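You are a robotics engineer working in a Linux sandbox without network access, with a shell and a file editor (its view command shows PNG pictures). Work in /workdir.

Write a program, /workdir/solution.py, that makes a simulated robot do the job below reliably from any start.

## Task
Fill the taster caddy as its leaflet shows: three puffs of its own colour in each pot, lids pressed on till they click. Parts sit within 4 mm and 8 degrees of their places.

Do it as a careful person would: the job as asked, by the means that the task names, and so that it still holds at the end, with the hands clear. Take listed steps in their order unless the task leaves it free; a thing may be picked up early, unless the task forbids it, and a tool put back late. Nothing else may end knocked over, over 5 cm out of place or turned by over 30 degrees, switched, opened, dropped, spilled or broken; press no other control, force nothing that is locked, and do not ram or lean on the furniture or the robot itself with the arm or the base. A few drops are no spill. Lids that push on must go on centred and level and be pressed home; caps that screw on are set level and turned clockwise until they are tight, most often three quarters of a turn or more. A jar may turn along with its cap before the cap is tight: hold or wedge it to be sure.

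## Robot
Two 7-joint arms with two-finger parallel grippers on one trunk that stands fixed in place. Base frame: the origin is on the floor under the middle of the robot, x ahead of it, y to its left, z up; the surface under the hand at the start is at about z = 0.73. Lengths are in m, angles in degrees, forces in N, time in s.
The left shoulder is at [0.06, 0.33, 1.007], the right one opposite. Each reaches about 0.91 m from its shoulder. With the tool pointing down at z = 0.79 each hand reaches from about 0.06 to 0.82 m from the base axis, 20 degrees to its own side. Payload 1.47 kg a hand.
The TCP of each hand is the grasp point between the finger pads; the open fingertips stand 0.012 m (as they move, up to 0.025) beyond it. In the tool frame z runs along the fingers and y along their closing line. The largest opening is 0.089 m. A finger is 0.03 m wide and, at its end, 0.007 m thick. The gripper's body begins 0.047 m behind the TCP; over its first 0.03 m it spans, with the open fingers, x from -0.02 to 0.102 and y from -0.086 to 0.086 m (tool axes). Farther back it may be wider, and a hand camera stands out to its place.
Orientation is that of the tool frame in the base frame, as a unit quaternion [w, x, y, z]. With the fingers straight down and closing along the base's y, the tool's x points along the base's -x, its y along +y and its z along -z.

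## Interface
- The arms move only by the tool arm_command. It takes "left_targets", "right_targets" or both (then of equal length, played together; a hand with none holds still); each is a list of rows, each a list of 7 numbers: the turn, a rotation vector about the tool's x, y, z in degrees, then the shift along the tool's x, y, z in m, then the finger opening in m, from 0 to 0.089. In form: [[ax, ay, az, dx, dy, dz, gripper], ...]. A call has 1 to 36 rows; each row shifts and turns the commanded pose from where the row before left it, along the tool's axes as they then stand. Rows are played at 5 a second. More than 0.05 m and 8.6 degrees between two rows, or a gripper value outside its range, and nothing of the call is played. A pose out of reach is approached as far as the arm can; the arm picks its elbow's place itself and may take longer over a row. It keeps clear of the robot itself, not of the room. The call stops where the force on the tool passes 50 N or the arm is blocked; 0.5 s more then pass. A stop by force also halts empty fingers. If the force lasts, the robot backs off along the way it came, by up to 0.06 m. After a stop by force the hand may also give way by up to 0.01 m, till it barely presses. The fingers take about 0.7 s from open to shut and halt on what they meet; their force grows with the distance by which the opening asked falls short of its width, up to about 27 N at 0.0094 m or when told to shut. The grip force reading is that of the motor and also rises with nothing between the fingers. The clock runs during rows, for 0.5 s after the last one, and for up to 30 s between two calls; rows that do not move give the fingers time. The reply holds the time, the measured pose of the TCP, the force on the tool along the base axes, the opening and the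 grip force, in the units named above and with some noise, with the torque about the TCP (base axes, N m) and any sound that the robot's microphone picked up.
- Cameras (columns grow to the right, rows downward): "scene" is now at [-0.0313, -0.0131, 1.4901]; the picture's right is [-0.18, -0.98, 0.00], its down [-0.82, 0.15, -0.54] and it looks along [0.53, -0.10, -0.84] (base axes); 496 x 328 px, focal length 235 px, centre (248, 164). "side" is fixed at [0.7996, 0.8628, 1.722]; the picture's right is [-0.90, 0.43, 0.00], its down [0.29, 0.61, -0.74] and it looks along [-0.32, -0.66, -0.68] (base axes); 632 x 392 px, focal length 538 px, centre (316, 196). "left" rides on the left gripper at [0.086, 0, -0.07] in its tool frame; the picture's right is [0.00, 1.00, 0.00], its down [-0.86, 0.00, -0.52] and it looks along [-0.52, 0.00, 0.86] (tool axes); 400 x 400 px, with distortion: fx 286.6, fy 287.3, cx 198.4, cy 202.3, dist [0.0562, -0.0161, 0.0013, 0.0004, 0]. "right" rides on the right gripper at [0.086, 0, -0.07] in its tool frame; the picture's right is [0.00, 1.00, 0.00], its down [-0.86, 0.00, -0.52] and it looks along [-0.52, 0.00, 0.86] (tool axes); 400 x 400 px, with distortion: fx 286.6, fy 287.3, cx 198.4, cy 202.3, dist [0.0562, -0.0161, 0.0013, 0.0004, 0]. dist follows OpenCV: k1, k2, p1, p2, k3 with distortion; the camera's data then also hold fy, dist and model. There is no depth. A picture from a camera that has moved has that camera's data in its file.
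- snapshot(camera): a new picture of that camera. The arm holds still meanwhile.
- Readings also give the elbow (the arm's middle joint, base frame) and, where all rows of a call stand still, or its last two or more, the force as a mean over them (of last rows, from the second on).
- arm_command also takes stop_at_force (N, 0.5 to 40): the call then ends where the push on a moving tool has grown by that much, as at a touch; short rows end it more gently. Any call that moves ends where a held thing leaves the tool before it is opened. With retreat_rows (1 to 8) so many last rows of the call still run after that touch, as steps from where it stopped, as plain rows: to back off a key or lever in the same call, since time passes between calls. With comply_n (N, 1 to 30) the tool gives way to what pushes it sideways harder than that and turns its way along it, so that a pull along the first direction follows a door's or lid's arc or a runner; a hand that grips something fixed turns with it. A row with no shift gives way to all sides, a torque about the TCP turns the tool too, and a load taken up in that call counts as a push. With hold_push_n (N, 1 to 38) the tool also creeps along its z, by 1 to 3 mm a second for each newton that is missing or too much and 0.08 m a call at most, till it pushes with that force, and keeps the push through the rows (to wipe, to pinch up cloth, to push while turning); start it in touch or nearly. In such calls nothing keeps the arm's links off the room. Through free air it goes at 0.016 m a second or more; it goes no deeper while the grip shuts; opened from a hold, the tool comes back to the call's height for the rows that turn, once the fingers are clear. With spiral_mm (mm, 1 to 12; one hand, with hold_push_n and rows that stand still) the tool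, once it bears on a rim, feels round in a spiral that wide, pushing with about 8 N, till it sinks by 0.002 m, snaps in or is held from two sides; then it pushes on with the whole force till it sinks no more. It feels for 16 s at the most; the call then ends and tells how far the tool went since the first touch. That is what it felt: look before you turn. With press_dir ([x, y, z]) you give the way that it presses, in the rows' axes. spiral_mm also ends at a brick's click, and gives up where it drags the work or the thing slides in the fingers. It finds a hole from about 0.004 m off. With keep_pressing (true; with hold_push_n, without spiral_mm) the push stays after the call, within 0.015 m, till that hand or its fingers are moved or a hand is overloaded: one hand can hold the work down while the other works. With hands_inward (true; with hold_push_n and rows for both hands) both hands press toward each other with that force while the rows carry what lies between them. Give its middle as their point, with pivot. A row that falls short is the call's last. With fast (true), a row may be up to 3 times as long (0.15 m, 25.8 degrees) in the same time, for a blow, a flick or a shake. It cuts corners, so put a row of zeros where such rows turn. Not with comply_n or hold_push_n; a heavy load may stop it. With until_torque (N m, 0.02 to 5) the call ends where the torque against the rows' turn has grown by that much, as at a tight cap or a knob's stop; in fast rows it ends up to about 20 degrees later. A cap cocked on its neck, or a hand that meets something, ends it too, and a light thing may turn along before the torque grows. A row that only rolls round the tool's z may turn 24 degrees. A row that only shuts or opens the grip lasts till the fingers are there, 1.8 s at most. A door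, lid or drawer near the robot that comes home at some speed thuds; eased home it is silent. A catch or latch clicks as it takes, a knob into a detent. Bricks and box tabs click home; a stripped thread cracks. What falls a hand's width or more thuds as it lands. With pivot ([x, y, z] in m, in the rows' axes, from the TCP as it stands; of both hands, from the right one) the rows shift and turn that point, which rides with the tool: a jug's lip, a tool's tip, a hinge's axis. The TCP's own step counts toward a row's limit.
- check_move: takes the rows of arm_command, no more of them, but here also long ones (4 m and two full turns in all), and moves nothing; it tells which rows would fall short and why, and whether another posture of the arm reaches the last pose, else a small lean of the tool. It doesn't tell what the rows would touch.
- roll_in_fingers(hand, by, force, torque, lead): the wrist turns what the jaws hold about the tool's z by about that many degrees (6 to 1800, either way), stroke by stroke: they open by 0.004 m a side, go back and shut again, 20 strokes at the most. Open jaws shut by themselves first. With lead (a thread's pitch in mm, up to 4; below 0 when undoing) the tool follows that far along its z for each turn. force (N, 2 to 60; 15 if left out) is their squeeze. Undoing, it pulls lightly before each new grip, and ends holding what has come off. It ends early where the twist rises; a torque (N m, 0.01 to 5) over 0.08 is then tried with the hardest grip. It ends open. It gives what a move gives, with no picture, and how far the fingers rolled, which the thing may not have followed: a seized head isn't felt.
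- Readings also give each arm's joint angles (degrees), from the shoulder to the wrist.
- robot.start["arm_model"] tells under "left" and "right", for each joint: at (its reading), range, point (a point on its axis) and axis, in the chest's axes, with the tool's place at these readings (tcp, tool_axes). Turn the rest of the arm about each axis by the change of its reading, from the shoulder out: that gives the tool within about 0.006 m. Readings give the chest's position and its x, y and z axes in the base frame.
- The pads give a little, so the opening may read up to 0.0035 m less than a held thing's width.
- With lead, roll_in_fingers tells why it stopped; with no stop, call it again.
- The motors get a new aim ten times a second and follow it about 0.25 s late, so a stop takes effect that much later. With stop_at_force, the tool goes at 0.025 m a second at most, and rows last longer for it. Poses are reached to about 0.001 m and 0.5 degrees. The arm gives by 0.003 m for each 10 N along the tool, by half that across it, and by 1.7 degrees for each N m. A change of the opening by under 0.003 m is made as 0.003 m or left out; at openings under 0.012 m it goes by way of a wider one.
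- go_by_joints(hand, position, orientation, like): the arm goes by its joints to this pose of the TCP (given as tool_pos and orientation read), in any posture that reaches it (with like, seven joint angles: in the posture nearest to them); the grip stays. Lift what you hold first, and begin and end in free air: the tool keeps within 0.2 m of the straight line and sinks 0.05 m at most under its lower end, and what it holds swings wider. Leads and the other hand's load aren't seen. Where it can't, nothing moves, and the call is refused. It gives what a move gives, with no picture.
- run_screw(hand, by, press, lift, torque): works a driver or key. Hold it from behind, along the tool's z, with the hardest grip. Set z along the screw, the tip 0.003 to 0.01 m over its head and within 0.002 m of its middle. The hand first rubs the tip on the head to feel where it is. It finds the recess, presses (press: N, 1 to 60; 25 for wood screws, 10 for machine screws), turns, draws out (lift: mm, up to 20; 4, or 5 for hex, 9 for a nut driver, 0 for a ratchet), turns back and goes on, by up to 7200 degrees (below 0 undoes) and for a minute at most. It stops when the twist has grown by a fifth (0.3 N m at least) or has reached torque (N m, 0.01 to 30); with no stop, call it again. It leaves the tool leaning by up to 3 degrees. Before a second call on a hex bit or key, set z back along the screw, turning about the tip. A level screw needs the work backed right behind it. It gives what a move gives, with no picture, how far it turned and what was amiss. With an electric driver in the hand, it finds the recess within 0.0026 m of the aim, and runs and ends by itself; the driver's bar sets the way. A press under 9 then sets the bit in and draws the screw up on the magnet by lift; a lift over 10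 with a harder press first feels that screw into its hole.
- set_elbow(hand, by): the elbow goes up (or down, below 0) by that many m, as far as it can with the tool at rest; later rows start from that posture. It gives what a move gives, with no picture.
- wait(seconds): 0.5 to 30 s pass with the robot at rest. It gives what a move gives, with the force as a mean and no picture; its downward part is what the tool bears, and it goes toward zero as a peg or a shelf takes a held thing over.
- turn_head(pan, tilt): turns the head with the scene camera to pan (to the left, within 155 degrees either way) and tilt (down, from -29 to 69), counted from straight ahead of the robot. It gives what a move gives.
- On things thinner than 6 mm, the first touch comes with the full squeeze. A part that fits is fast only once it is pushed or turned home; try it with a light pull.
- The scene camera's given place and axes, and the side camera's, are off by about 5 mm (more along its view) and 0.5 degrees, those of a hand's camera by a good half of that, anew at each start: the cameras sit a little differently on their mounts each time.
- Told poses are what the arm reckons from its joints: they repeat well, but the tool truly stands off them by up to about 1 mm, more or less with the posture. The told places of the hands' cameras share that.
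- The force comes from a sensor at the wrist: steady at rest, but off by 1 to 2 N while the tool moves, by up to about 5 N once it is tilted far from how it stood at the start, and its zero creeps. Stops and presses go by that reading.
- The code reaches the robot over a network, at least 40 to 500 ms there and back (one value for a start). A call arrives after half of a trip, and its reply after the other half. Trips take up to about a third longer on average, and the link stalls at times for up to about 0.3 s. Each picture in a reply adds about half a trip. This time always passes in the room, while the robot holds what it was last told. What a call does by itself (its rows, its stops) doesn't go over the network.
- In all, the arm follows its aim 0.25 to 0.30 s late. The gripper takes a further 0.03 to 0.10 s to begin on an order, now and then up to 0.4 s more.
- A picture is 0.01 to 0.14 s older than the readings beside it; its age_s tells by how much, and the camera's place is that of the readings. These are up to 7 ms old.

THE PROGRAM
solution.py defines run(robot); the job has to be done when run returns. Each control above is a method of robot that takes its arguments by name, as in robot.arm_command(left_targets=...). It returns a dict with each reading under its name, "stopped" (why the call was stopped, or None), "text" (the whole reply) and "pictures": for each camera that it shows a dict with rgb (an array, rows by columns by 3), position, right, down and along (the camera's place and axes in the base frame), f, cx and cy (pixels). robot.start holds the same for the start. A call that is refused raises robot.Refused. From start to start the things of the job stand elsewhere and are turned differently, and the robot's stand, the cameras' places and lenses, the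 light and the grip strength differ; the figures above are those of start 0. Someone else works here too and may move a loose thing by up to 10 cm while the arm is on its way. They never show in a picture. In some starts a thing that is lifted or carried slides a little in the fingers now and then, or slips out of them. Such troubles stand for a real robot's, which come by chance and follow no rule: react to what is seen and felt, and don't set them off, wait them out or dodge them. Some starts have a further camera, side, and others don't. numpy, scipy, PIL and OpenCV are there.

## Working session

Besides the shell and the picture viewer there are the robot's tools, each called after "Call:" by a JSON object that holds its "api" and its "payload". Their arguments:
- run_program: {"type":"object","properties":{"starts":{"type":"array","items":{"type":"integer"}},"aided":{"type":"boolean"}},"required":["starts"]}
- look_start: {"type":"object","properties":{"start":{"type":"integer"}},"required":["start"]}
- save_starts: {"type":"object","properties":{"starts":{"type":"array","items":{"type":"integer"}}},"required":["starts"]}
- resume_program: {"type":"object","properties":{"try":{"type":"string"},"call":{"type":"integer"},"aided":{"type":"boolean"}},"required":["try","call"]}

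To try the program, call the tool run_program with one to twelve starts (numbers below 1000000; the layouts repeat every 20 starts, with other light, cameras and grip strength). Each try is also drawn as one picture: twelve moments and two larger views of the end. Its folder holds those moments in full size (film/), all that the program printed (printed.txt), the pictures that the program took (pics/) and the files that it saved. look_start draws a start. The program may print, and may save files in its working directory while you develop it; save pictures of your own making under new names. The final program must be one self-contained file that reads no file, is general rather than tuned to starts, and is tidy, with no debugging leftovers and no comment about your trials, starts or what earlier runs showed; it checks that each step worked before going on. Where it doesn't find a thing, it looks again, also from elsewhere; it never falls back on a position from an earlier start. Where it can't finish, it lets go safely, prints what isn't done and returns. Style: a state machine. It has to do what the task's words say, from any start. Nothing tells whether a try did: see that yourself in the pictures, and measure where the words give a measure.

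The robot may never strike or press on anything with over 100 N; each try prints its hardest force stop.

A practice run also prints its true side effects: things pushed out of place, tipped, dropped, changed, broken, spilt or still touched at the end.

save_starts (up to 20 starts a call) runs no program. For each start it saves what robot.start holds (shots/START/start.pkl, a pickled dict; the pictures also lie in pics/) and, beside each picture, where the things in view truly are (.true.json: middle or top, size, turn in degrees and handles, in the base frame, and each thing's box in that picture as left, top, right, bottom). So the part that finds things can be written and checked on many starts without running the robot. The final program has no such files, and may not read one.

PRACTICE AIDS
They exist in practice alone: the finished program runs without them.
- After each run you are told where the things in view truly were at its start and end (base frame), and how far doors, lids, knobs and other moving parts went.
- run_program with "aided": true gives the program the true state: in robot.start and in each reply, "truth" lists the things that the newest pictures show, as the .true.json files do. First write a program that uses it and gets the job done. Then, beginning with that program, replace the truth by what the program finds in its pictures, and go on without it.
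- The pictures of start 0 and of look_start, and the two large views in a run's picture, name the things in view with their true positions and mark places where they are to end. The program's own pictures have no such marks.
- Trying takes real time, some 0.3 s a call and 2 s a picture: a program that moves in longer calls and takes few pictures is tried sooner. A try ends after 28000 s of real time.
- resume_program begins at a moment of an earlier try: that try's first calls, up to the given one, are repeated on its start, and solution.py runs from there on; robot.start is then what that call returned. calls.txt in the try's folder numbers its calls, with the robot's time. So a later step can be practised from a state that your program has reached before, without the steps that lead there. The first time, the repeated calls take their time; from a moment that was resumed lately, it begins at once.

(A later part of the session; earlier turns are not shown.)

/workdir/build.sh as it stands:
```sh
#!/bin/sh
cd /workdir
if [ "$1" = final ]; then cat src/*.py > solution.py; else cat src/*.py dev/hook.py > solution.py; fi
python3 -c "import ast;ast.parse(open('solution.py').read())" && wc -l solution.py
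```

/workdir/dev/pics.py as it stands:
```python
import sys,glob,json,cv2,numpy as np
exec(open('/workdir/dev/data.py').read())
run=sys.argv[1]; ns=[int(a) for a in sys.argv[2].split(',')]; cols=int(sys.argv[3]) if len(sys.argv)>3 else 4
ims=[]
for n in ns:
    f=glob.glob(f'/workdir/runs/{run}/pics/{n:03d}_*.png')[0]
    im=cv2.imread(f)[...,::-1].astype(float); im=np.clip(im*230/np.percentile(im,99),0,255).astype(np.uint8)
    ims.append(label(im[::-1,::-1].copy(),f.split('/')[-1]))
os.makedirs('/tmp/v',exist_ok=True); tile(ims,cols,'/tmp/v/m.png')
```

```bash
cd /workdir && awk -F'[][ ]' '$2>=112 && $2<=185' runs/033_start14/log.txt | cut -c1-230; awk '$1>=112 && $1<=160' runs/033_start14/joints.txt | cut -c1-125 | awk 'NR%2==0'; awk '$1>=310 && $1<=323' runs/033_start7/joints.txt | cut -c1-165; grep -l "does not get" runs/0[23]*/log.txt runs/032*/printed.txt
```

```text
[116 203s] locate the yellow pot -> CHOOSE #28 at [0.6266 0.0961 0.7602] err [-0.4  0.1  0.2] tilt 1/0
[122 213s] locate the red pot -> GRASP #30 at [ 0.4367 -0.3205  0.7554] err [-0.3 -0.5  0.4] tilt 22/22
[130 227s]    feel [ 0.4 -0.4  0.6] f [0.5 0.3 0.5]
[136 235s] grasp the red pot -> CARRY #30  right hand [ -0. -22. -70.] w 0.0487 hold [  0.    0.  -27.7] [0.2 0.3 0. ]
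[137 235s]    check right hand would fall short: row 2, 3 (row 2: the arm is stretched; short by 0.085 m and 8.0 degrees; another posture of the arm reaches the last pose)
[137 235s] !! CARRY, the red pot: the arm does not get to its place
[137 235s] recover the red pot -> CARRY #30 
[138 235s]    check right hand would fall short: row 2, 3 (row 2: the arm is stretched; short by 0.087 m and 5.0 degrees; another posture of the arm reaches the last pose)
[138 235s] !! CARRY, the red pot: the arm does not get to its place
[138 235s] recover the red pot -> PUT_BACK #30 
[141 243s]    feel [0.2 0.1 2.1] f [0.6 0.3 0.5]
[143 246s] put_back the red pot -> LOCATE #30 
[149 255s] locate the red pot -> GRASP #32 at [ 0.4366 -0.3208  0.7553] err [-0.4  0.2  0.3] tilt 22/22
[157 269s]    feel [0.3 0.6 0.2] f [0.5 0.2 0.7]
[164 279s] grasp the red pot -> CARRY #32  right hand [  1. -22. -70.] w 0.0487 hold [  0.3   0.  -27.5] [-0.2 -0.   0. ]
[167 284s] carry the red pot -> INSERT #33 at [0.626  0.0198 0.7819] err [-0.   0.8 -0.1] tilt 0/1 right hand [ 0.  0. -1.] w 0.0487 hold [  0.3   0.  -27.5] [-0.2 -0.   0. ]
[172 294s]    feel [0.2 0.  2.4] f [0.5 0.1 0.7]
[174 297s] insert the red pot -> CHECK #33 
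[174 297s] check the red pot -> LOCATE #33 at [0.6255 0.0201 0.7601] err [ -0.5   1.1 -21.9] tilt 0/1
[180 305s] locate the red pot -> CHOOSE #35 at [0.6251 0.0197 0.7603] err [ 0.1 -0.3  0.3] tilt 1/0
115 a right [0.5932, 0.1289, 0.8523] [53.4, 58.5, -16.0, 50.1, -3.5, 72.4, -89.0] 0.0608 0.1 [0.8, 0.5, 0.0]
121 a right [0.4492, -0.275, 0.8489] [46.0, 2.3, -31.2, 135.1, -16.7, 52.6, -48.8] 0.0608 0.0 [0.8, 0.5, -0.6]
125 a right [0.4119, -0.3267, 0.8235] [31.3, -16.4, -43.3, 165.6, -56.5, 8.5, -67.9] 0.0608 0.2 [0.4, 0.2, 0.6]
127 a right [0.4212, -0.3225, 0.7979] [29.6, -4.4, -41.9, 162.9, -60.2, -1.9, -62.3] 0.0608 0.1 [0.4, 0.4, 0.8]
129 a right [0.4204, -0.323, 0.798] [29.8, -4.7, -42.2, 163.1, -59.8, -1.7, -62.9] 0.0608 0.0 [0.1, 0.2, 0.5]
131 a right [0.427, -0.3199, 0.7812] [34.4, 5.9, -48.0, 154.2, -91.9, -8.6, -29.3] 0.0608 0.0 [0.4, 0.6, 0.5]
133 a right [0.4269, -0.3203, 0.7807] [41.3, 7.8, -54.9, 152.7, -97.1, -10.4, -23.1] 0.0608 0.1 [0.1, 0.4, 0.7]
135 a right [0.4261, -0.3203, 0.781] [41.3, 7.4, -54.8, 152.9, -97.1, -9.9, -23.2] 0.0487 8.5 [0.2, 0.5, 1.4]
139 a right [0.4263, -0.3213, 0.8055] [73.2, 18.3, -87.3, 148.2, -109.8, -22.7, -5.1] 0.0487 9.6 [0.5, 0.1, 0.6]
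141 a right [0.4266, -0.3201, 0.7812] [55.8, 10.6, -69.4, 154.7, -88.4, -13.6, -30.2] 0.0487 8.5 [0.6, 0.3, 0.5]
143 a right [0.4271, -0.3192, 0.8189] [46.9, -14.0, -57.4, 161.7, -62.2, 8.9, -61.3] 0.0608 0.1 [0.5, 0.2, 0.6]
148 a right [0.469, -0.289, 0.8478] [56.9, 13.0, -48.0, 125.9, -0.4, 59.1, -36.5] 0.0608 0.0 [0.6, 0.3, -1.1]
152 a right [0.4112, -0.3263, 0.8233] [41.2, -19.4, -54.9, 164.8, -61.9, 11.0, -65.3] 0.0608 0.1 [0.4, 0.3, 0.6]
154 a right [0.4214, -0.3227, 0.7983] [43.3, -5.3, -56.5, 162.6, -62.1, -1.4, -61.5] 0.0608 0.0 [0.4, 0.2, 0.8]
156 a right [0.4202, -0.324, 0.7981] [42.9, -5.5, -56.4, 162.7, -62.7, -1.4, -61.3] 0.0608 0.0 [0.6, 0.2, 0.7]
158 a right [0.4268, -0.3216, 0.7801] [44.4, 4.7, -57.2, 161.0, -61.8, -10.1, -58.7] 0.0608 0.0 [0.0, 0.2, 0.4]
160 a right [0.4267, -0.3214, 0.78] [44.6, 4.7, -57.4, 161.0, -61.8, -10.1, -58.7] 0.0608 0.1 [0.4, 0.2, 0.7]
310 a right [0.4257, 0.0711, 0.8129] [-91.2, -34.6, 133.7, 108.8, 32.1, 50.6, -133.6] 0.0163 0.1 [0.2, 0.2, 0.1]
311 a right [0.4258, 0.0697, 0.8143] [-91.1, -34.3, 133.5, 109.0, 32.0, 50.6, -133.6] 0.0163 0.0 [-0.2, 0.2, 0.3]
312 a right [0.4258, 0.0711, 0.8129] [-91.2, -34.7, 133.7, 108.8, 32.2, 50.6, -133.6] 0.0163 0.1 [-0.1, 0.3, 0.1]
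313 a right [0.4257, 0.07, 0.8128] [-91.2, -34.5, 133.6, 109.0, 32.2, 50.5, -133.7] 0.0163 0.0 [-0.3, 0.7, 0.3]
314 a right [0.426, 0.0711, 0.8067] [-91.5, -35.4, 134.1, 108.8, 32.9, 50.0, -134.1] 0.0163 0.1 [-0.4, 0.2, 0.9]
315 a right [0.4261, 0.0713, 0.8064] [-91.6, -35.4, 134.2, 108.8, 33.0, 49.9, -134.1] 0.0163 0.2 [-0.9, -0.4, 3.7]
316 a right [0.4265, 0.0712, 0.8063] [-91.7, -35.4, 134.2, 108.8, 33.2, 49.9, -134.3] 0.0163 0.0 [-2.2, -0.9, 8.9]
317 a right [0.4266, 0.0712, 0.8061] [-91.6, -35.5, 134.2, 108.9, 33.2, 49.7, -134.3] 0.0163 0.7 [-2.7, -1.9, 12.6]
318 a right [0.4266, 0.0711, 0.8059] [-91.5, -35.4, 134.2, 109.1, 33.3, 49.5, -134.4] 0.0163 1.4 [-2.1, -1.1, 15.4]
319 a right [0.4268, 0.0712, 0.8058] [-91.6, -35.4, 134.2, 109.1, 33.4, 49.4, -134.5] 0.0166 2.1 [-3.0, -2.2, 19.2]
320 a right [0.4265, 0.0703, 0.8043] [-91.4, -35.3, 134.1, 109.6, 33.6, 48.7, -134.7] 0.0126 0.0 [-2.5, -3.2, 21.3]
321 a right [0.4266, 0.0706, 0.8182] [-90.5, -34.2, 132.8, 108.8, 32.1, 51.0, -133.8] 0.0159 0.0 [0.2, 0.0, 0.1]
323 a right [0.3859, -0.2911, 0.834] [-115.5, 40.1, 117.2, 163.1, -70.3, 43.1, -105.3] 0.0159 0.0 [0.3, 0.0, 0.1]
runs/033_start14/log.txt
```

```bash
cd /workdir && ./build.sh final && awk 'length>124{print FNR": "$0}' solution.py; grep -c "LOG\|truth" solution.py; cp solution.py dev/final_v2.py
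```

```text
1696 solution.py
0
```

Call:
{"api": "run_program", "payload": {"starts": [112,113,114,115,116,117,118,119,120,121,122,123], "aided": false}}

```text
start 112: the program ran to its end; ended at 840 s after 668 calls; force stops 0; side effects: none; picture: runs/034_start112/film.png
truly, at the start (base frame, m): cheese pot middle [0.405, -0.24, 0.756], turned -143.0 degrees; cheese puff middle [0.49, 0.307, 0.75], turned 48.0 degrees; cheese puff middle [0.449, 0.255, 0.75], turned -173.0 degrees; cheese puff middle [0.517, 0.269, 0.75], turned 59.0 degrees; chilli pot middle [0.619, -0.44, 0.756], turned -166.0 degrees; chilli puff middle [0.481, 0.242, 0.75], turned 155.0 degrees; chilli puff middle [0.464, 0.197, 0.75], turned 119.0 degrees; chilli puff middle [0.522, 0.225, 0.75], turned -62.0 degrees; seaweed pot middle [0.422, -0.321, 0.756], turned 0.0 degrees; seaweed puff middle [0.551, 0.294, 0.75], turned 173.0 degrees; seaweed puff middle [0.571, 0.235, 0.75], turned 153.0 degrees; seaweed puff middle [0.53, 0.183, 0.75], turned -161.0 degrees; taster sign middle [0.624, -0.28, 0.773], turned -90.0 degrees; yellow pot lid middle [0.366, -0.019, 0.743], turned 159.0 degrees; red pot lid middle [0.375, -0.141, 0.743], turned -122.0 degrees; green pot lid middle [0.533, -0.395, 0.743], turned -90.0 degrees
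truly, at the end (base frame, m): cheese pot middle [0.526, 0.047, 0.76], turned -112.0 degrees; cheese puff middle [0.516, 0.046, 0.754], turned -39.0 degrees; cheese puff middle [0.536, 0.042, 0.756], turned 85.0 degrees; cheese puff middle [0.532, 0.057, 0.754], turned 38.0 degrees; chilli pot middle [0.526, -0.03, 0.76], turned -126.0 degrees; chilli puff middle [0.523, -0.019, 0.755], turned 104.0 degrees; chilli puff middle [0.532, -0.039, 0.753], turned -26.0 degrees; chilli puff middle [0.513, -0.03, 0.754], turned -23.0 degrees; seaweed pot middle [0.526, -0.106, 0.76], turned 30.0 degrees; seaweed puff middle [0.516, -0.107, 0.754], turned 141.0 degrees; seaweed puff middle [0.529, -0.118, 0.754], turned -84.0 degrees; seaweed puff middle [0.531, -0.095, 0.754], turned 118.0 degrees; taster sign middle [0.583, -0.03, 0.777], turned -90.0 degrees; yellow pot lid middle [0.526, 0.047, 0.775], turned 179.0 degrees; red pot lid middle [0.526, -0.03, 0.775], turned -122.0 degrees; green pot lid middle [0.526, -0.106, 0.775], turned -50.0 degrees
The caddy is filled.

start 113: the program ran to its end; ended at 755 s after 488 calls; force stops 0; side effects: none; picture: runs/034_start113/film.png
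truly, at the start (base frame, m): cheese pot middle [0.271, -0.019, 0.756], turned -25.0 degrees; cheese puff middle [0.39, 0.307, 0.75], turned 48.0 degrees; cheese puff middle [0.349, 0.255, 0.75], turned -173.0 degrees; cheese puff middle [0.417, 0.269, 0.75], turned 59.0 degrees; chilli pot middle [0.306, -0.137, 0.756], turned 36.0 degrees; chilli puff middle [0.381, 0.242, 0.75], turned 155.0 degrees; chilli puff middle [0.364, 0.197, 0.75], turned 119.0 degrees; chilli puff middle [0.422, 0.225, 0.75], turned -62.0 degrees; seaweed pot middle [0.405, -0.324, 0.756], turned 81.0 degrees; seaweed puff middle [0.451, 0.294, 0.75], turned 173.0 degrees; seaweed puff middle [0.471, 0.235, 0.75], turned 153.0 degrees; seaweed puff middle [0.43, 0.183, 0.75], turned -161.0 degrees; taster sign middle [0.524, -0.28, 0.773], turned -90.0 degrees; yellow pot lid middle [0.297, -0.296, 0.743], turned 88.0 degrees; red pot lid middle [0.561, -0.179, 0.743], turned -72.0 degrees; green pot lid middle [0.433, -0.395, 0.743], turned -90.0 degrees
truly, at the end (base frame, m): cheese pot middle [0.427, 0.045, 0.76], turned -5.0 degrees; cheese puff middle [0.437, 0.039, 0.754], turned -4.0 degrees; cheese puff middle [0.416, 0.045, 0.754], turned 39.0 degrees; cheese puff middle [0.433, 0.055, 0.754], turned 56.0 degrees; chilli pot middle [0.426, -0.031, 0.76], turned 26.0 degrees; chilli puff middle [0.432, -0.022, 0.754], turned 149.0 degrees; chilli puff middle [0.425, -0.042, 0.754], turned -30.0 degrees; chilli puff middle [0.414, -0.032, 0.754], turned -32.0 degrees; seaweed pot middle [0.426, -0.105, 0.76], turned 88.0 degrees; seaweed puff middle [0.451, 0.294, 0.75], turned 173.0 degrees; seaweed puff middle [0.471, 0.235, 0.75], turned 153.0 degrees; seaweed puff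 middle [0.43, 0.183, 0.75], turned -161.0 degrees; taster sign middle [0.524, -0.28, 0.773], turned -90.0 degrees; yellow pot lid middle [0.297, -0.296, 0.743], turned 88.0 degrees; red pot lid middle [0.561, -0.179, 0.743], turned -72.0 degrees; green pot lid middle [0.433, -0.395, 0.743], turned -90.0 degrees
GRASP, the green pot: it is no longer there
GRASP, a green puff: no way to grip it
GRASP, a green puff: no way to grip it
GRASP, a green puff: no way to grip it
GRASP, a green puff: no way to grip it
GRASP, a green puff: no way to grip it
GRASP, a green puff: no way to grip it
GRASP, a green puff: no way to grip it
GRASP, a green puff: no way to grip it
GRASP, a green puff: no way to grip it
GRASP, a green puff: no way to grip it
Not in place: a green puff, a green puff, a green puff, the yellow lid, the red lid, the green lid, the sign

start 114: the program ran to its end; ended at 1038 s after 798 calls; force stops 0; side effects: none; picture: runs/034_start114/film.png
truly, at the start (base frame, m): cheese pot middle [0.554, -0.421, 0.754], turned 130.0 degrees; cheese puff middle [0.59, 0.357, 0.75], turned 48.0 degrees; cheese puff middle [0.549, 0.305, 0.75], turned -173.0 degrees; cheese puff middle [0.617, 0.319, 0.75], turned 59.0 degrees; chilli pot middle [0.437, -0.32, 0.755], turned 176.0 degrees; chilli puff middle [0.581, 0.292, 0.75], turned 155.0 degrees; chilli puff middle [0.564, 0.247, 0.75], turned 119.0 degrees; chilli puff middle [0.622, 0.275, 0.75], turned -62.0 degrees; seaweed pot middle [0.55, -0.323, 0.756], turned 85.0 degrees; seaweed puff middle [0.651, 0.344, 0.75], turned 173.0 degrees; seaweed puff middle [0.671, 0.284, 0.75], turned 153.0 degrees; seaweed puff middle [0.63, 0.233, 0.75], turned -161.0 degrees; taster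 sign middle [0.724, -0.23, 0.773], turned -90.0 degrees; yellow pot lid middle [0.454, -0.107, 0.743], turned -102.0 degrees; red pot lid middle [0.713, -0.368, 0.743], turned -166.0 degrees; green pot lid middle [0.633, -0.345, 0.743], turned -90.0 degrees
truly, at the end (base frame, m): cheese pot middle [0.627, 0.095, 0.76], turned -141.0 degrees; cheese puff middle [0.634, 0.105, 0.753], turned 59.0 degrees; cheese puff middle [0.616, 0.094, 0.753], turned 170.0 degrees; cheese puff middle [0.631, 0.086, 0.753], turned 60.0 degrees; chilli pot middle [0.627, 0.018, 0.76], turned -154.0 degrees; chilli puff middle [0.633, 0.021, 0.754], turned 93.0 degrees; chilli puff middle [0.627, 0.007, 0.754], turned 134.0 degrees; chilli puff middle [0.618, 0.024, 0.754], turned -13.0 degrees; seaweed pot middle [0.627, -0.058, 0.76], turned 113.0 degrees; seaweed puff middle [0.639, -0.059, 0.754], turned 79.0 degrees; seaweed puff middle [0.617, -0.065, 0.754], turned -34.0 degrees; seaweed puff middle [0.622, -0.049, 0.753], turned 125.0 degrees; taster sign middle [0.684, 0.018, 0.777], turned -90.0 degrees; yellow pot lid middle [0.627, 0.095, 0.775], turned -73.0 degrees; red pot lid middle [0.627, 0.018, 0.777], turned -136.0 degrees; green pot lid middle [0.627, -0.058, 0.775], turned -61.0 degrees
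CARRY, the red pot: the arm does not get to its place
CARRY, the red pot: the arm does not get to its place
CARRY, the red pot: the arm does not get to its place
CARRY, the red pot: the arm does not get to its place
The caddy is filled.

start 115: the program ran to its end; ended at 942 s after 647 calls; force stops 0; side effects: none; picture: runs/034_start115/film.png
truly, at the start (base frame, m): cheese pot middle [0.35, -0.09, 0.756], turned 177.0 degrees; cheese puff middle [0.49, 0.257, 0.75], turned 48.0 degrees; cheese puff middle [0.449, 0.205, 0.75], turned -173.0 degrees; cheese puff middle [0.517, 0.219, 0.75], turned 59.0 degrees; chilli pot middle [0.605, -0.425, 0.756], turned 94.0 degrees; chilli puff middle [0.481, 0.192, 0.75], turned 155.0 degrees; chilli puff middle [0.464, 0.147, 0.75], turned 119.0 degrees; chilli puff middle [0.522, 0.175, 0.75], turned -62.0 degrees; seaweed pot middle [0.401, -0.467, 0.756], turned -64.0 degrees; seaweed puff middle [0.551, 0.244, 0.75], turned 173.0 degrees; seaweed puff middle [0.571, 0.185, 0.75], turned 153.0 degrees; seaweed puff middle [0.53, 0.133, 0.75], turned -161.0 degrees; taster sign middle [0.624, -0.33, 0.773], turned -90.0 degrees; yellow pot lid middle [0.368, -0.32, 0.743], turned 144.0 degrees; red pot lid middle [0.42, -0.193, 0.743], turned -178.0 degrees; green pot lid middle [0.508, -0.469, 0.743], turned 97.0 degrees
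truly, at the end (base frame, m): cheese pot middle [0.525, -0.004, 0.76], turned -162.0 degrees; cheese puff middle [0.517, 0.003, 0.754], turned -46.0 degrees; cheese puff middle [0.532, 0.002, 0.754], turned 77.0 degrees; cheese puff middle [0.525, -0.012, 0.753], turned 37.0 degrees; chilli pot middle [0.525, -0.08, 0.76], turned 135.0 degrees; chilli puff middle [0.513, -0.078, 0.754], turned -171.0 degrees; chilli puff middle [0.531, -0.07, 0.754], turned 145.0 degrees; chilli puff middle [0.533, -0.087, 0.753], turned -151.0 degrees; seaweed pot middle [0.526, -0.155, 0.76], turned -23.0 degrees; seaweed puff middle [0.525, -0.144, 0.753], turned 124.0 degrees; seaweed puff middle [0.515, -0.159, 0.754], turned 132.0 degrees; seaweed puff middle [0.532, -0.165, 0.753], turned 103.0 degrees; taster sign middle [0.584, -0.08, 0.777], turned -90.0 degrees; yellow pot lid middle [0.525, -0.004, 0.775], turned 174.0 degrees; red pot lid middle [0.525, -0.08, 0.775], turned -178.0 degrees; green pot lid middle [0.526, -0.155, 0.775], turned 138.0 degrees
The caddy is filled.

start 116: the program ran to its end; ended at 871 s after 730 calls; force stops 0; side effects: none; picture: runs/034_start116/film.png
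truly, at the start (base frame, m): cheese pot middle [0.659, 0.04, 0.756], turned -71.0 degrees; cheese puff middle [0.49, 0.457, 0.75], turned 48.0 degrees; cheese puff middle [0.449, 0.405, 0.75], turned -173.0 degrees; cheese puff middle [0.517, 0.419, 0.75], turned 59.0 degrees; chilli pot middle [0.452, -0.323, 0.753], turned 77.0 degrees; chilli puff middle [0.481, 0.392, 0.75], turned 155.0 degrees; chilli puff middle [0.464, 0.347, 0.75], turned 119.0 degrees; chilli puff middle [0.522, 0.375, 0.75], turned -62.0 degrees; seaweed pot middle [0.443, -0.21, 0.756], turned 103.0 degrees; seaweed puff middle [0.551, 0.444, 0.75], turned 173.0 degrees; seaweed puff middle [0.572, 0.385, 0.75], turned 153.0 degrees; seaweed puff middle [0.53, 0.333, 0.75], turned -161.0 degrees; taster sign middle [0.624, -0.13, 0.773], turned -90.0 degrees; yellow pot lid middle [0.423, -0.112, 0.743], turned -2.0 degrees; red pot lid middle [0.635, -0.251, 0.743], turned -27.0 degrees; green pot lid middle [0.533, -0.245, 0.743], turned -90.0 degrees
truly, at the end (base frame, m): cheese pot middle [0.526, 0.195, 0.76], turned -64.0 degrees; cheese puff middle [0.515, 0.201, 0.753], turned 158.0 degrees; cheese puff middle [0.528, 0.187, 0.754], turned 68.0 degrees; cheese puff middle [0.535, 0.203, 0.753], turned -50.0 degrees; chilli pot middle [0.526, 0.12, 0.76], turned 108.0 degrees; chilli puff middle [0.524, 0.11, 0.754], turned 51.0 degrees; chilli puff middle [0.536, 0.125, 0.753], turned 12.0 degrees; chilli puff middle [0.52, 0.125, 0.754], turned -122.0 degrees; seaweed pot middle [0.525, 0.044, 0.76], turned 113.0 degrees; seaweed puff middle [0.53, 0.034, 0.753], turned -148.0 degrees; seaweed puff middle [0.514, 0.044, 0.754], turned 1.0 degrees; seaweed puff middle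 [0.535, 0.051, 0.754], turned 147.0 degrees; taster sign middle [0.58, 0.12, 0.777], turned -90.0 degrees; yellow pot lid middle [0.526, 0.195, 0.775], turned 18.0 degrees; red pot lid middle [0.526, 0.12, 0.775], turned -27.0 degrees; green pot lid middle [0.525, 0.044, 0.775], turned -71.0 degrees
CARRY, the red pot: the caddy is not where it was
GRASP, the yellow lid: it is not between the fingers
The caddy is filled.

start 117: the program ran to its end; ended at 804 s after 659 calls; force stops 0; side effects: none; picture: runs/034_start117/film.png
truly, at the start (base frame, m): cheese pot middle [0.648, -0.147, 0.756], turned -112.0 degrees; cheese puff middle [0.49, 0.307, 0.75], turned 48.0 degrees; cheese puff middle [0.449, 0.255, 0.75], turned -173.0 degrees; cheese puff middle [0.517, 0.269, 0.75], turned 59.0 degrees; chilli pot middle [0.335, -0.432, 0.754], turned -84.0 degrees; chilli puff middle [0.481, 0.242, 0.75], turned 155.0 degrees; chilli puff middle [0.464, 0.197, 0.75], turned 119.0 degrees; chilli puff middle [0.522, 0.225, 0.75], turned -62.0 degrees; seaweed pot middle [0.455, -0.389, 0.756], turned -34.0 degrees; seaweed puff middle [0.551, 0.294, 0.75], turned 173.0 degrees; seaweed puff middle [0.571, 0.235, 0.75], turned 153.0 degrees; seaweed puff middle [0.53, 0.183, 0.75], turned -161.0 degrees; taster sign middle [0.624, -0.28, 0.773], turned -90.0 degrees; yellow pot lid middle [0.338, -0.155, 0.742], turned -30.0 degrees; red pot lid middle [0.571, -0.243, 0.743], turned -105.0 degrees; green pot lid middle [0.539, -0.419, 0.743], turned -74.0 degrees
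truly, at the end (base frame, m): cheese pot middle [0.525, 0.046, 0.76], turned -105.0 degrees; cheese puff middle [0.535, 0.041, 0.753], turned -122.0 degrees; cheese puff middle [0.517, 0.037, 0.754], turned 97.0 degrees; cheese puff middle [0.523, 0.055, 0.753], turned 135.0 degrees; chilli pot middle [0.525, -0.03, 0.76], turned -32.0 degrees; chilli puff middle [0.537, -0.025, 0.753], turned 26.0 degrees; chilli puff middle [0.524, -0.041, 0.753], turned 67.0 degrees; chilli puff middle [0.517, -0.023, 0.754], turned -21.0 degrees; seaweed pot middle [0.525, -0.106, 0.76], turned 5.0 degrees; seaweed puff middle [0.529, -0.096, 0.754], turned 144.0 degrees; seaweed puff middle [0.529, -0.115, 0.754], turned -6.0 degrees; seaweed puff middle [0.514, -0.105, 0.754], turned 118.0 degrees; taster sign middle [0.585, -0.029, 0.777], turned -90.0 degrees; yellow pot lid middle [0.525, 0.046, 0.775], turned -19.0 degrees; red pot lid middle [0.525, -0.03, 0.775], turned -124.0 degrees; green pot lid middle [0.525, -0.106, 0.775], turned -34.0 degrees
The caddy is filled.

start 118: the program ran to its end; ended at 880 s after 667 calls; force stops 0; side effects: none; picture: runs/034_start118/film.png
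truly, at the start (base frame, m): cheese pot middle [0.323, -0.133, 0.756], turned -101.0 degrees; cheese puff middle [0.44, 0.407, 0.75], turned 48.0 degrees; cheese puff middle [0.399, 0.355, 0.75], turned -173.0 degrees; cheese puff middle [0.467, 0.369, 0.75], turned 59.0 degrees; chilli pot middle [0.343, 0.07, 0.756], turned 28.0 degrees; chilli puff middle [0.431, 0.342, 0.75], turned 155.0 degrees; chilli puff middle [0.414, 0.297, 0.75], turned 119.0 degrees; chilli puff middle [0.472, 0.325, 0.75], turned -62.0 degrees; seaweed pot middle [0.356, -0.28, 0.756], turned -45.0 degrees; seaweed puff middle [0.501, 0.394, 0.75], turned 173.0 degrees; seaweed puff middle [0.522, 0.335, 0.75], turned 153.0 degrees; seaweed puff middle [0.48, 0.283, 0.75], turned -161.0 degrees; taster sign middle [0.574, -0.18, 0.773], turned -90.0 degrees; yellow pot lid middle [0.344, -0.045, 0.743], turned 5.0 degrees; red pot lid middle [0.464, -0.198, 0.743], turned -54.0 degrees; green pot lid middle [0.483, -0.295, 0.743], turned -90.0 degrees
truly, at the end (base frame, m): cheese pot middle [0.475, 0.147, 0.76], turned -91.0 degrees; cheese puff middle [0.467, 0.149, 0.754], turned -81.0 degrees; cheese puff middle [0.481, 0.139, 0.753], turned 87.0 degrees; cheese puff middle [0.481, 0.157, 0.754], turned 51.0 degrees; chilli pot middle [0.477, 0.071, 0.76], turned 39.0 degrees; chilli puff middle [0.476, 0.059, 0.753], turned 74.0 degrees; chilli puff middle [0.487, 0.072, 0.754], turned 105.0 degrees; chilli puff middle [0.464, 0.071, 0.754], turned -19.0 degrees; seaweed pot middle [0.476, -0.004, 0.76], turned -25.0 degrees; seaweed puff middle [0.464, -0.002, 0.753], turned 164.0 degrees; seaweed puff middle [0.482, 0.002, 0.753], turned 60.0 degrees; seaweed puff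 middle [0.479, -0.016, 0.753], turned -68.0 degrees; taster sign middle [0.532, 0.07, 0.777], turned -90.0 degrees; yellow pot lid middle [0.475, 0.147, 0.775], turned 34.0 degrees; red pot lid middle [0.477, 0.071, 0.775], turned -46.0 degrees; green pot lid middle [0.476, -0.004, 0.775], turned -60.0 degrees
The caddy is filled.

start 119: the program ran to its end; ended at 957 s after 645 calls; force stops 0; side effects: none; picture: runs/034_start119/film.png
truly, at the start (base frame, m): cheese pot middle [0.443, -0.021, 0.756], turned -56.0 degrees; cheese puff middle [0.54, 0.257, 0.75], turned 48.0 degrees; cheese puff middle [0.499, 0.205, 0.75], turned -173.0 degrees; cheese puff middle [0.567, 0.219, 0.75], turned 59.0 degrees; chilli pot middle [0.568, -0.25, 0.756], turned 172.0 degrees; chilli puff middle [0.531, 0.192, 0.75], turned 155.0 degrees; chilli puff middle [0.514, 0.147, 0.75], turned 119.0 degrees; chilli puff middle [0.572, 0.175, 0.75], turned -62.0 degrees; seaweed pot middle [0.483, -0.445, 0.756], turned -90.0 degrees; seaweed puff middle [0.601, 0.244, 0.75], turned 173.0 degrees; seaweed puff middle [0.621, 0.185, 0.75], turned 153.0 degrees; seaweed puff middle [0.58, 0.133, 0.75], turned -161.0 degrees; taster sign middle [0.674, -0.33, 0.773], turned -90.0 degrees; yellow pot lid middle [0.39, -0.287, 0.743], turned 94.0 degrees; red pot lid middle [0.729, -0.36, 0.742], turned -38.0 degrees; green pot lid middle [0.475, -0.364, 0.743], turned -43.0 degrees
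truly, at the end (base frame, m): cheese pot middle [0.577, -0.005, 0.76], turned -45.0 degrees; cheese puff middle [0.587, -0.003, 0.753], turned -126.0 degrees; cheese puff middle [0.566, 0.0, 0.753], turned 165.0 degrees; cheese puff middle [0.572, -0.016, 0.754], turned 34.0 degrees; chilli pot middle [0.576, -0.08, 0.76], turned -168.0 degrees; chilli puff middle [0.568, -0.087, 0.754], turned -170.0 degrees; chilli puff middle [0.577, -0.069, 0.753], turned 166.0 degrees; chilli puff middle [0.586, -0.086, 0.753], turned 153.0 degrees; seaweed pot middle [0.576, -0.156, 0.76], turned -48.0 degrees; seaweed puff middle [0.587, -0.158, 0.755], turned -45.0 degrees; seaweed puff middle [0.579, -0.144, 0.754], turned 0.0 degrees; seaweed puff middle [0.565, -0.155, 0.754], turned 100.0 degrees; taster sign middle [0.633, -0.08, 0.777], turned -90.0 degrees; yellow pot lid middle [0.577, -0.005, 0.775], turned 103.0 degrees; red pot lid middle [0.576, -0.08, 0.775], turned -57.0 degrees; green pot lid middle [0.576, -0.156, 0.775], turned -25.0 degrees
The caddy is filled.

start 120: the program ran to its end; ended at 865 s after 642 calls; force stops 0; side effects: none; picture: runs/034_start120/film.png
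truly, at the start (base frame, m): cheese pot middle [0.376, -0.424, 0.753], turned 148.0 degrees; cheese puff middle [0.44, 0.357, 0.75], turned 48.0 degrees; cheese puff middle [0.399, 0.305, 0.75], turned -173.0 degrees; cheese puff middle [0.467, 0.319, 0.75], turned 59.0 degrees; chilli pot middle [0.591, -0.352, 0.756], turned 142.0 degrees; chilli puff middle [0.431, 0.292, 0.75], turned 155.0 degrees; chilli puff middle [0.414, 0.247, 0.75], turned 119.0 degrees; chilli puff middle [0.472, 0.275, 0.75], turned -62.0 degrees; seaweed pot middle [0.383, -0.345, 0.756], turned -90.0 degrees; seaweed puff middle [0.501, 0.344, 0.75], turned 173.0 degrees; seaweed puff middle [0.521, 0.285, 0.75], turned 153.0 degrees; seaweed puff middle [0.48, 0.233, 0.75], turned -161.0 degrees; taster sign middle [0.574, -0.23, 0.773], turned -90.0 degrees; yellow pot lid middle [0.31, -0.02, 0.743], turned -166.0 degrees; red pot lid middle [0.473, -0.192, 0.743], turned 165.0 degrees; green pot lid middle [0.466, -0.354, 0.743], turned -45.0 degrees
truly, at the end (base frame, m): cheese pot middle [0.476, 0.097, 0.76], turned -144.0 degrees; cheese puff middle [0.482, 0.108, 0.754], turned -39.0 degrees; cheese puff middle [0.477, 0.09, 0.754], turned 73.0 degrees; cheese puff middle [0.465, 0.098, 0.754], turned 75.0 degrees; chilli pot middle [0.476, 0.02, 0.76], turned 172.0 degrees; chilli puff middle [0.48, 0.01, 0.753], turned 45.0 degrees; chilli puff middle [0.466, 0.025, 0.754], turned 141.0 degrees; chilli puff middle [0.484, 0.029, 0.753], turned -131.0 degrees; seaweed pot middle [0.476, -0.056, 0.76], turned -59.0 degrees; seaweed puff middle [0.474, -0.062, 0.753], turned 139.0 degrees; seaweed puff middle [0.481, -0.045, 0.754], turned -4.0 degrees; seaweed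 puff middle [0.465, -0.05, 0.754], turned 163.0 degrees; taster sign middle [0.533, 0.02, 0.777], turned -90.0 degrees; yellow pot lid middle [0.476, 0.097, 0.775], turned -146.0 degrees; red pot lid middle [0.476, 0.02, 0.775], turned 175.0 degrees; green pot lid middle [0.476, -0.056, 0.775], turned -16.0 degrees
The caddy is filled.

start 121: the program ran to its end; ended at 1178 s after 674 calls; force stops 0; side effects: none; picture: runs/034_start121/film.png
truly, at the start (base frame, m): cheese pot middle [0.451, -0.245, 0.756], turned -147.0 degrees; cheese puff middle [0.59, 0.257, 0.75], turned 48.0 degrees; cheese puff middle [0.549, 0.205, 0.75], turned -173.0 degrees; cheese puff middle [0.617, 0.219, 0.75], turned 59.0 degrees; chilli pot middle [0.454, -0.445, 0.756], turned -28.0 degrees; chilli puff middle [0.581, 0.192, 0.75], turned 155.0 degrees; chilli puff middle [0.564, 0.147, 0.75], turned 119.0 degrees; chilli puff middle [0.622, 0.175, 0.75], turned -62.0 degrees; seaweed pot middle [0.553, -0.465, 0.756], turned 142.0 degrees; seaweed puff middle [0.651, 0.244, 0.75], turned 173.0 degrees; seaweed puff middle [0.671, 0.184, 0.75], turned 153.0 degrees; seaweed puff middle [0.63, 0.133, 0.75], turned -161.0 degrees; taster sign middle [0.724, -0.33, 0.773], turned -90.0 degrees; yellow pot lid middle [0.66, -0.291, 0.743], turned 50.0 degrees; red pot lid middle [0.781, -0.418, 0.742], turned -7.0 degrees; green pot lid middle [0.633, -0.445, 0.743], turned -90.0 degrees
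truly, at the end (base frame, m): cheese pot middle [0.626, -0.005, 0.76], turned -126.0 degrees; cheese puff middle [0.628, 0.007, 0.754], turned -40.0 degrees; cheese puff middle [0.614, -0.004, 0.754], turned 76.0 degrees; cheese puff middle [0.628, -0.01, 0.754], turned 131.0 degrees; chilli pot middle [0.626, -0.081, 0.76], turned 13.0 degrees; chilli puff middle [0.637, -0.079, 0.753], turned 160.0 degrees; chilli puff middle [0.624, -0.071, 0.753], turned -8.0 degrees; chilli puff middle [0.614, -0.084, 0.754], turned -47.0 degrees; seaweed pot middle [0.626, -0.156, 0.76], turned -176.0 degrees; seaweed puff middle [0.614, -0.155, 0.754], turned 176.0 degrees; seaweed puff middle [0.634, -0.161, 0.754], turned 2.0 degrees; seaweed puff middle [0.627, -0.144, 0.753], turned 88.0 degrees; taster sign middle [0.682, -0.08, 0.777], turned -90.0 degrees; yellow pot lid middle [0.626, -0.005, 0.775], turned 50.0 degrees; red pot lid middle [0.626, -0.081, 0.775], turned 123.0 degrees; green pot lid middle [0.626, -0.156, 0.775], turned -60.0 degrees
The caddy is filled.

start 122: the program ran to its end; ended at 817 s after 669 calls; force stops 0; side effects: none; picture: runs/034_start122/film.png
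truly, at the start (base frame, m): cheese pot middle [0.667, -0.4, 0.756], turned 133.0 degrees; cheese puff middle [0.54, 0.357, 0.75], turned 48.0 degrees; cheese puff middle [0.499, 0.305, 0.75], turned -173.0 degrees; cheese puff middle [0.567, 0.319, 0.75], turned 59.0 degrees; chilli pot middle [0.42, 0.014, 0.756], turned 56.0 degrees; chilli puff middle [0.531, 0.292, 0.75], turned 155.0 degrees; chilli puff middle [0.514, 0.247, 0.75], turned 119.0 degrees; chilli puff middle [0.572, 0.275, 0.75], turned -62.0 degrees; seaweed pot middle [0.475, -0.27, 0.756], turned 60.0 degrees; seaweed puff middle [0.601, 0.344, 0.75], turned 173.0 degrees; seaweed puff middle [0.621, 0.285, 0.75], turned 153.0 degrees; seaweed puff middle [0.58, 0.233, 0.75], turned -161.0 degrees; taster sign middle [0.674, -0.23, 0.773], turned -90.0 degrees; yellow pot lid middle [0.651, -0.147, 0.743], turned -1.0 degrees; red pot lid middle [0.399, -0.092, 0.743], turned -115.0 degrees; green pot lid middle [0.53, -0.367, 0.743], turned 132.0 degrees
truly, at the end (base frame, m): cheese pot middle [0.578, 0.097, 0.76], turned -178.0 degrees; cheese puff middle [0.567, 0.096, 0.754], turned -32.0 degrees; cheese puff middle [0.58, 0.084, 0.754], turned 78.0 degrees; cheese puff middle [0.58, 0.105, 0.754], turned 35.0 degrees; chilli pot middle [0.577, 0.019, 0.76], turned 46.0 degrees; chilli puff middle [0.575, 0.008, 0.754], turned 116.0 degrees; chilli puff middle [0.581, 0.029, 0.754], turned 98.0 degrees; chilli puff middle [0.565, 0.021, 0.754], turned -18.0 degrees; seaweed pot middle [0.577, -0.055, 0.76], turned 80.0 degrees; seaweed puff middle [0.587, -0.062, 0.754], turned 80.0 degrees; seaweed puff middle [0.581, -0.044, 0.754], turned -4.0 degrees; seaweed puff middle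 [0.567, -0.056, 0.754], turned 89.0 degrees; taster sign middle [0.631, 0.021, 0.777], turned -90.0 degrees; yellow pot lid middle [0.578, 0.097, 0.775], turned 20.0 degrees; red pot lid middle [0.577, 0.019, 0.775], turned -115.0 degrees; green pot lid middle [0.577, -0.055, 0.775], turned 152.0 degrees
The caddy is filled.

start 123: the program ran to its end; ended at 1002 s after 681 calls; force stops 0; side effects: none; picture: runs/034_start123/film.png
truly, at the start (base frame, m): cheese pot middle [0.303, -0.138, 0.756], turned 70.0 degrees; cheese puff middle [0.44, 0.457, 0.75], turned 48.0 degrees; cheese puff middle [0.399, 0.405, 0.75], turned -173.0 degrees; cheese puff middle [0.467, 0.419, 0.75], turned 59.0 degrees; chilli pot middle [0.596, -0.208, 0.756], turned 99.0 degrees; chilli puff middle [0.431, 0.392, 0.75], turned 155.0 degrees; chilli puff middle [0.414, 0.347, 0.75], turned 119.0 degrees; chilli puff middle [0.472, 0.375, 0.75], turned -62.0 degrees; seaweed pot middle [0.401, -0.195, 0.756], turned 93.0 degrees; seaweed puff middle [0.501, 0.444, 0.75], turned 173.0 degrees; seaweed puff middle [0.522, 0.385, 0.75], turned 153.0 degrees; seaweed puff middle [0.48, 0.333, 0.75], turned -161.0 degrees; taster sign middle [0.574, -0.13, 0.773], turned -90.0 degrees; yellow pot lid middle [0.424, -0.083, 0.743], turned -11.0 degrees; red pot lid middle [0.52, -0.145, 0.743], turned -174.0 degrees; green pot lid middle [0.483, -0.245, 0.743], turned -90.0 degrees
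truly, at the end (base frame, m): cheese pot middle [0.476, 0.197, 0.76], turned 80.0 degrees; cheese puff middle [0.481, 0.208, 0.754], turned -28.0 degrees; cheese puff middle [0.465, 0.201, 0.754], turned 120.0 degrees; cheese puff middle [0.474, 0.189, 0.753], turned -61.0 degrees; chilli pot middle [0.476, 0.12, 0.76], turned 119.0 degrees; chilli puff middle [0.474, 0.108, 0.755], turned 103.0 degrees; chilli puff middle [0.477, 0.128, 0.754], turned 48.0 degrees; chilli puff middle [0.463, 0.12, 0.754], turned -113.0 degrees; seaweed pot middle [0.475, 0.045, 0.76], turned 104.0 degrees; seaweed puff middle [0.481, 0.04, 0.754], turned 156.0 degrees; seaweed puff middle [0.464, 0.045, 0.754], turned -7.0 degrees; seaweed puff middle [0.48, 0.056, 0.754], turned 129.0 degrees; taster sign middle [0.532, 0.12, 0.777], turned -91.0 degrees; yellow pot lid middle [0.476, 0.197, 0.775], turned 19.0 degrees; red pot lid middle [0.476, 0.12, 0.775], turned 146.0 degrees; green pot lid middle [0.475, 0.045, 0.775], turned -70.0 degrees
GRASP, the yellow lid: it is no longer there
The caddy is filled.
```

```bash
cd /workdir; ls runs/034_start113/pics/*.png | xargs -n1 basename | sed 's/.png//' | tail -42 | tr '\n' ' '; echo; ls runs/034_start114/pics/*.png | xargs -n1 basename | sed 's/.png//' | tail -24 | tr '\n' ' '; echo; tail -135 runs/034_start114/calls.txt | awk '{printf "%s:%s%s ", $1,$2,substr($4,1,1)}'
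```

```text
298_left 307_left 310_left 313_left 318_left 334_left 343_left 346_left 349_left 354_left 367_left 380_left 383_left 386_left 390_left 406_left 417_left 420_left 423_left 430_left 442_left 453_left 456_left 459_left 464_left 467_left 472_left 475_left 481_left 484_left 489_left 492_left 497_left 500_left 505_left 509_left 514_left 517_left 522_left 525_left 530_left 533_left 
567_left 570_left 573_left 577_left 590_left 600_left 603_left 624_right 627_right 631_right 647_right 658_right 661_right 687_right 690_right 694_right 709_right 722_right 725_right 744_right 761_right 797_right 811_left 853_left 
664:849.5a 665:850.8a 666:852.3a 667:852.4c 668:854.5a 669:854.6s 670:854.8c 671:858.5a 672:858.6s 673:860.1a 674:860.2c 675:863.5a 676:864.4a 677:865.2a 678:866.1a 679:866.9a 680:869.1a 681:870.0a 682:870.9a 683:871.7a 684:872.6a 685:873.4a 686:874.3a 687:875.2a 688:876.4a 689:876.5c 690:879.0a 691:879.1s 692:880.2a 693:880.3c 694:888.2a 695:889.1a 696:890.1a 697:891.0a 698:891.9a 699:892.7a 700:896.0a 701:896.9a 702:898.1a 703:899.2a 704:900.6a 705:900.8c 706:904.0a 707:904.1s 708:905.1a 709:906.1a 710:907.0a 711:907.9a 712:910.9a 713:912.1a 714:913.0a 715:915.1a 716:916.3a 717:917.2a 718:919.2a 719:920.5a 720:921.3a 721:922.2a 722:923.0a 723:923.9a 724:925.9a 725:927.2a 726:928.0a 727:929.0a 728:930.0a 729:930.9a 730:932.9a 731:934.1a 732:935.0a 733:935.9a 734:936.7a 735:937.6a 736:941.7a 737:942.9a 738:944.6a 739:944.7c 740:952.6a 741:953.4a 742:953.5s 743:957.9a 744:959.0a 745:959.1c 746:966.2a 747:967.2a 748:970.3a 749:971.1a 750:972.0a 751:972.8a 752:973.7a 753:975.2a 754:976.2a 755:977.7a 756:977.8s 757:978.0c 758:979.7a 759:980.6a 760:981.4a 761:982.3a 762:983.1a 763:986.4a 764:987.6a 765:988.5a 766:990.5a 767:991.8a 768:992.8a 769:994.8a 770:996.0a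 771:996.9a 772:997.7a 773:999.6a 774:1000.9a 775:1001.8a 776:1002.6a 777:1003.5a 778:1004.5a 779:1006.3a 780:1007.6a 781:1008.5a 782:1009.4a 783:1010.2a 784:1011.1a 785:1013.1a 786:1014.3a 787:1015.3a 788:1016.2a 789:1017.1a 790:1017.9a 791:1021.8a 792:1023.1a 793:1024.8a 794:1024.9c 795:1032.8a 796:1033.6a 797:1033.8s 798:1037.9a 
```

```bash
cd /workdir && python3 dev/pics.py 034_start113 420,423,456,459,464,467,472,475 4
```

```text
(no output)
```

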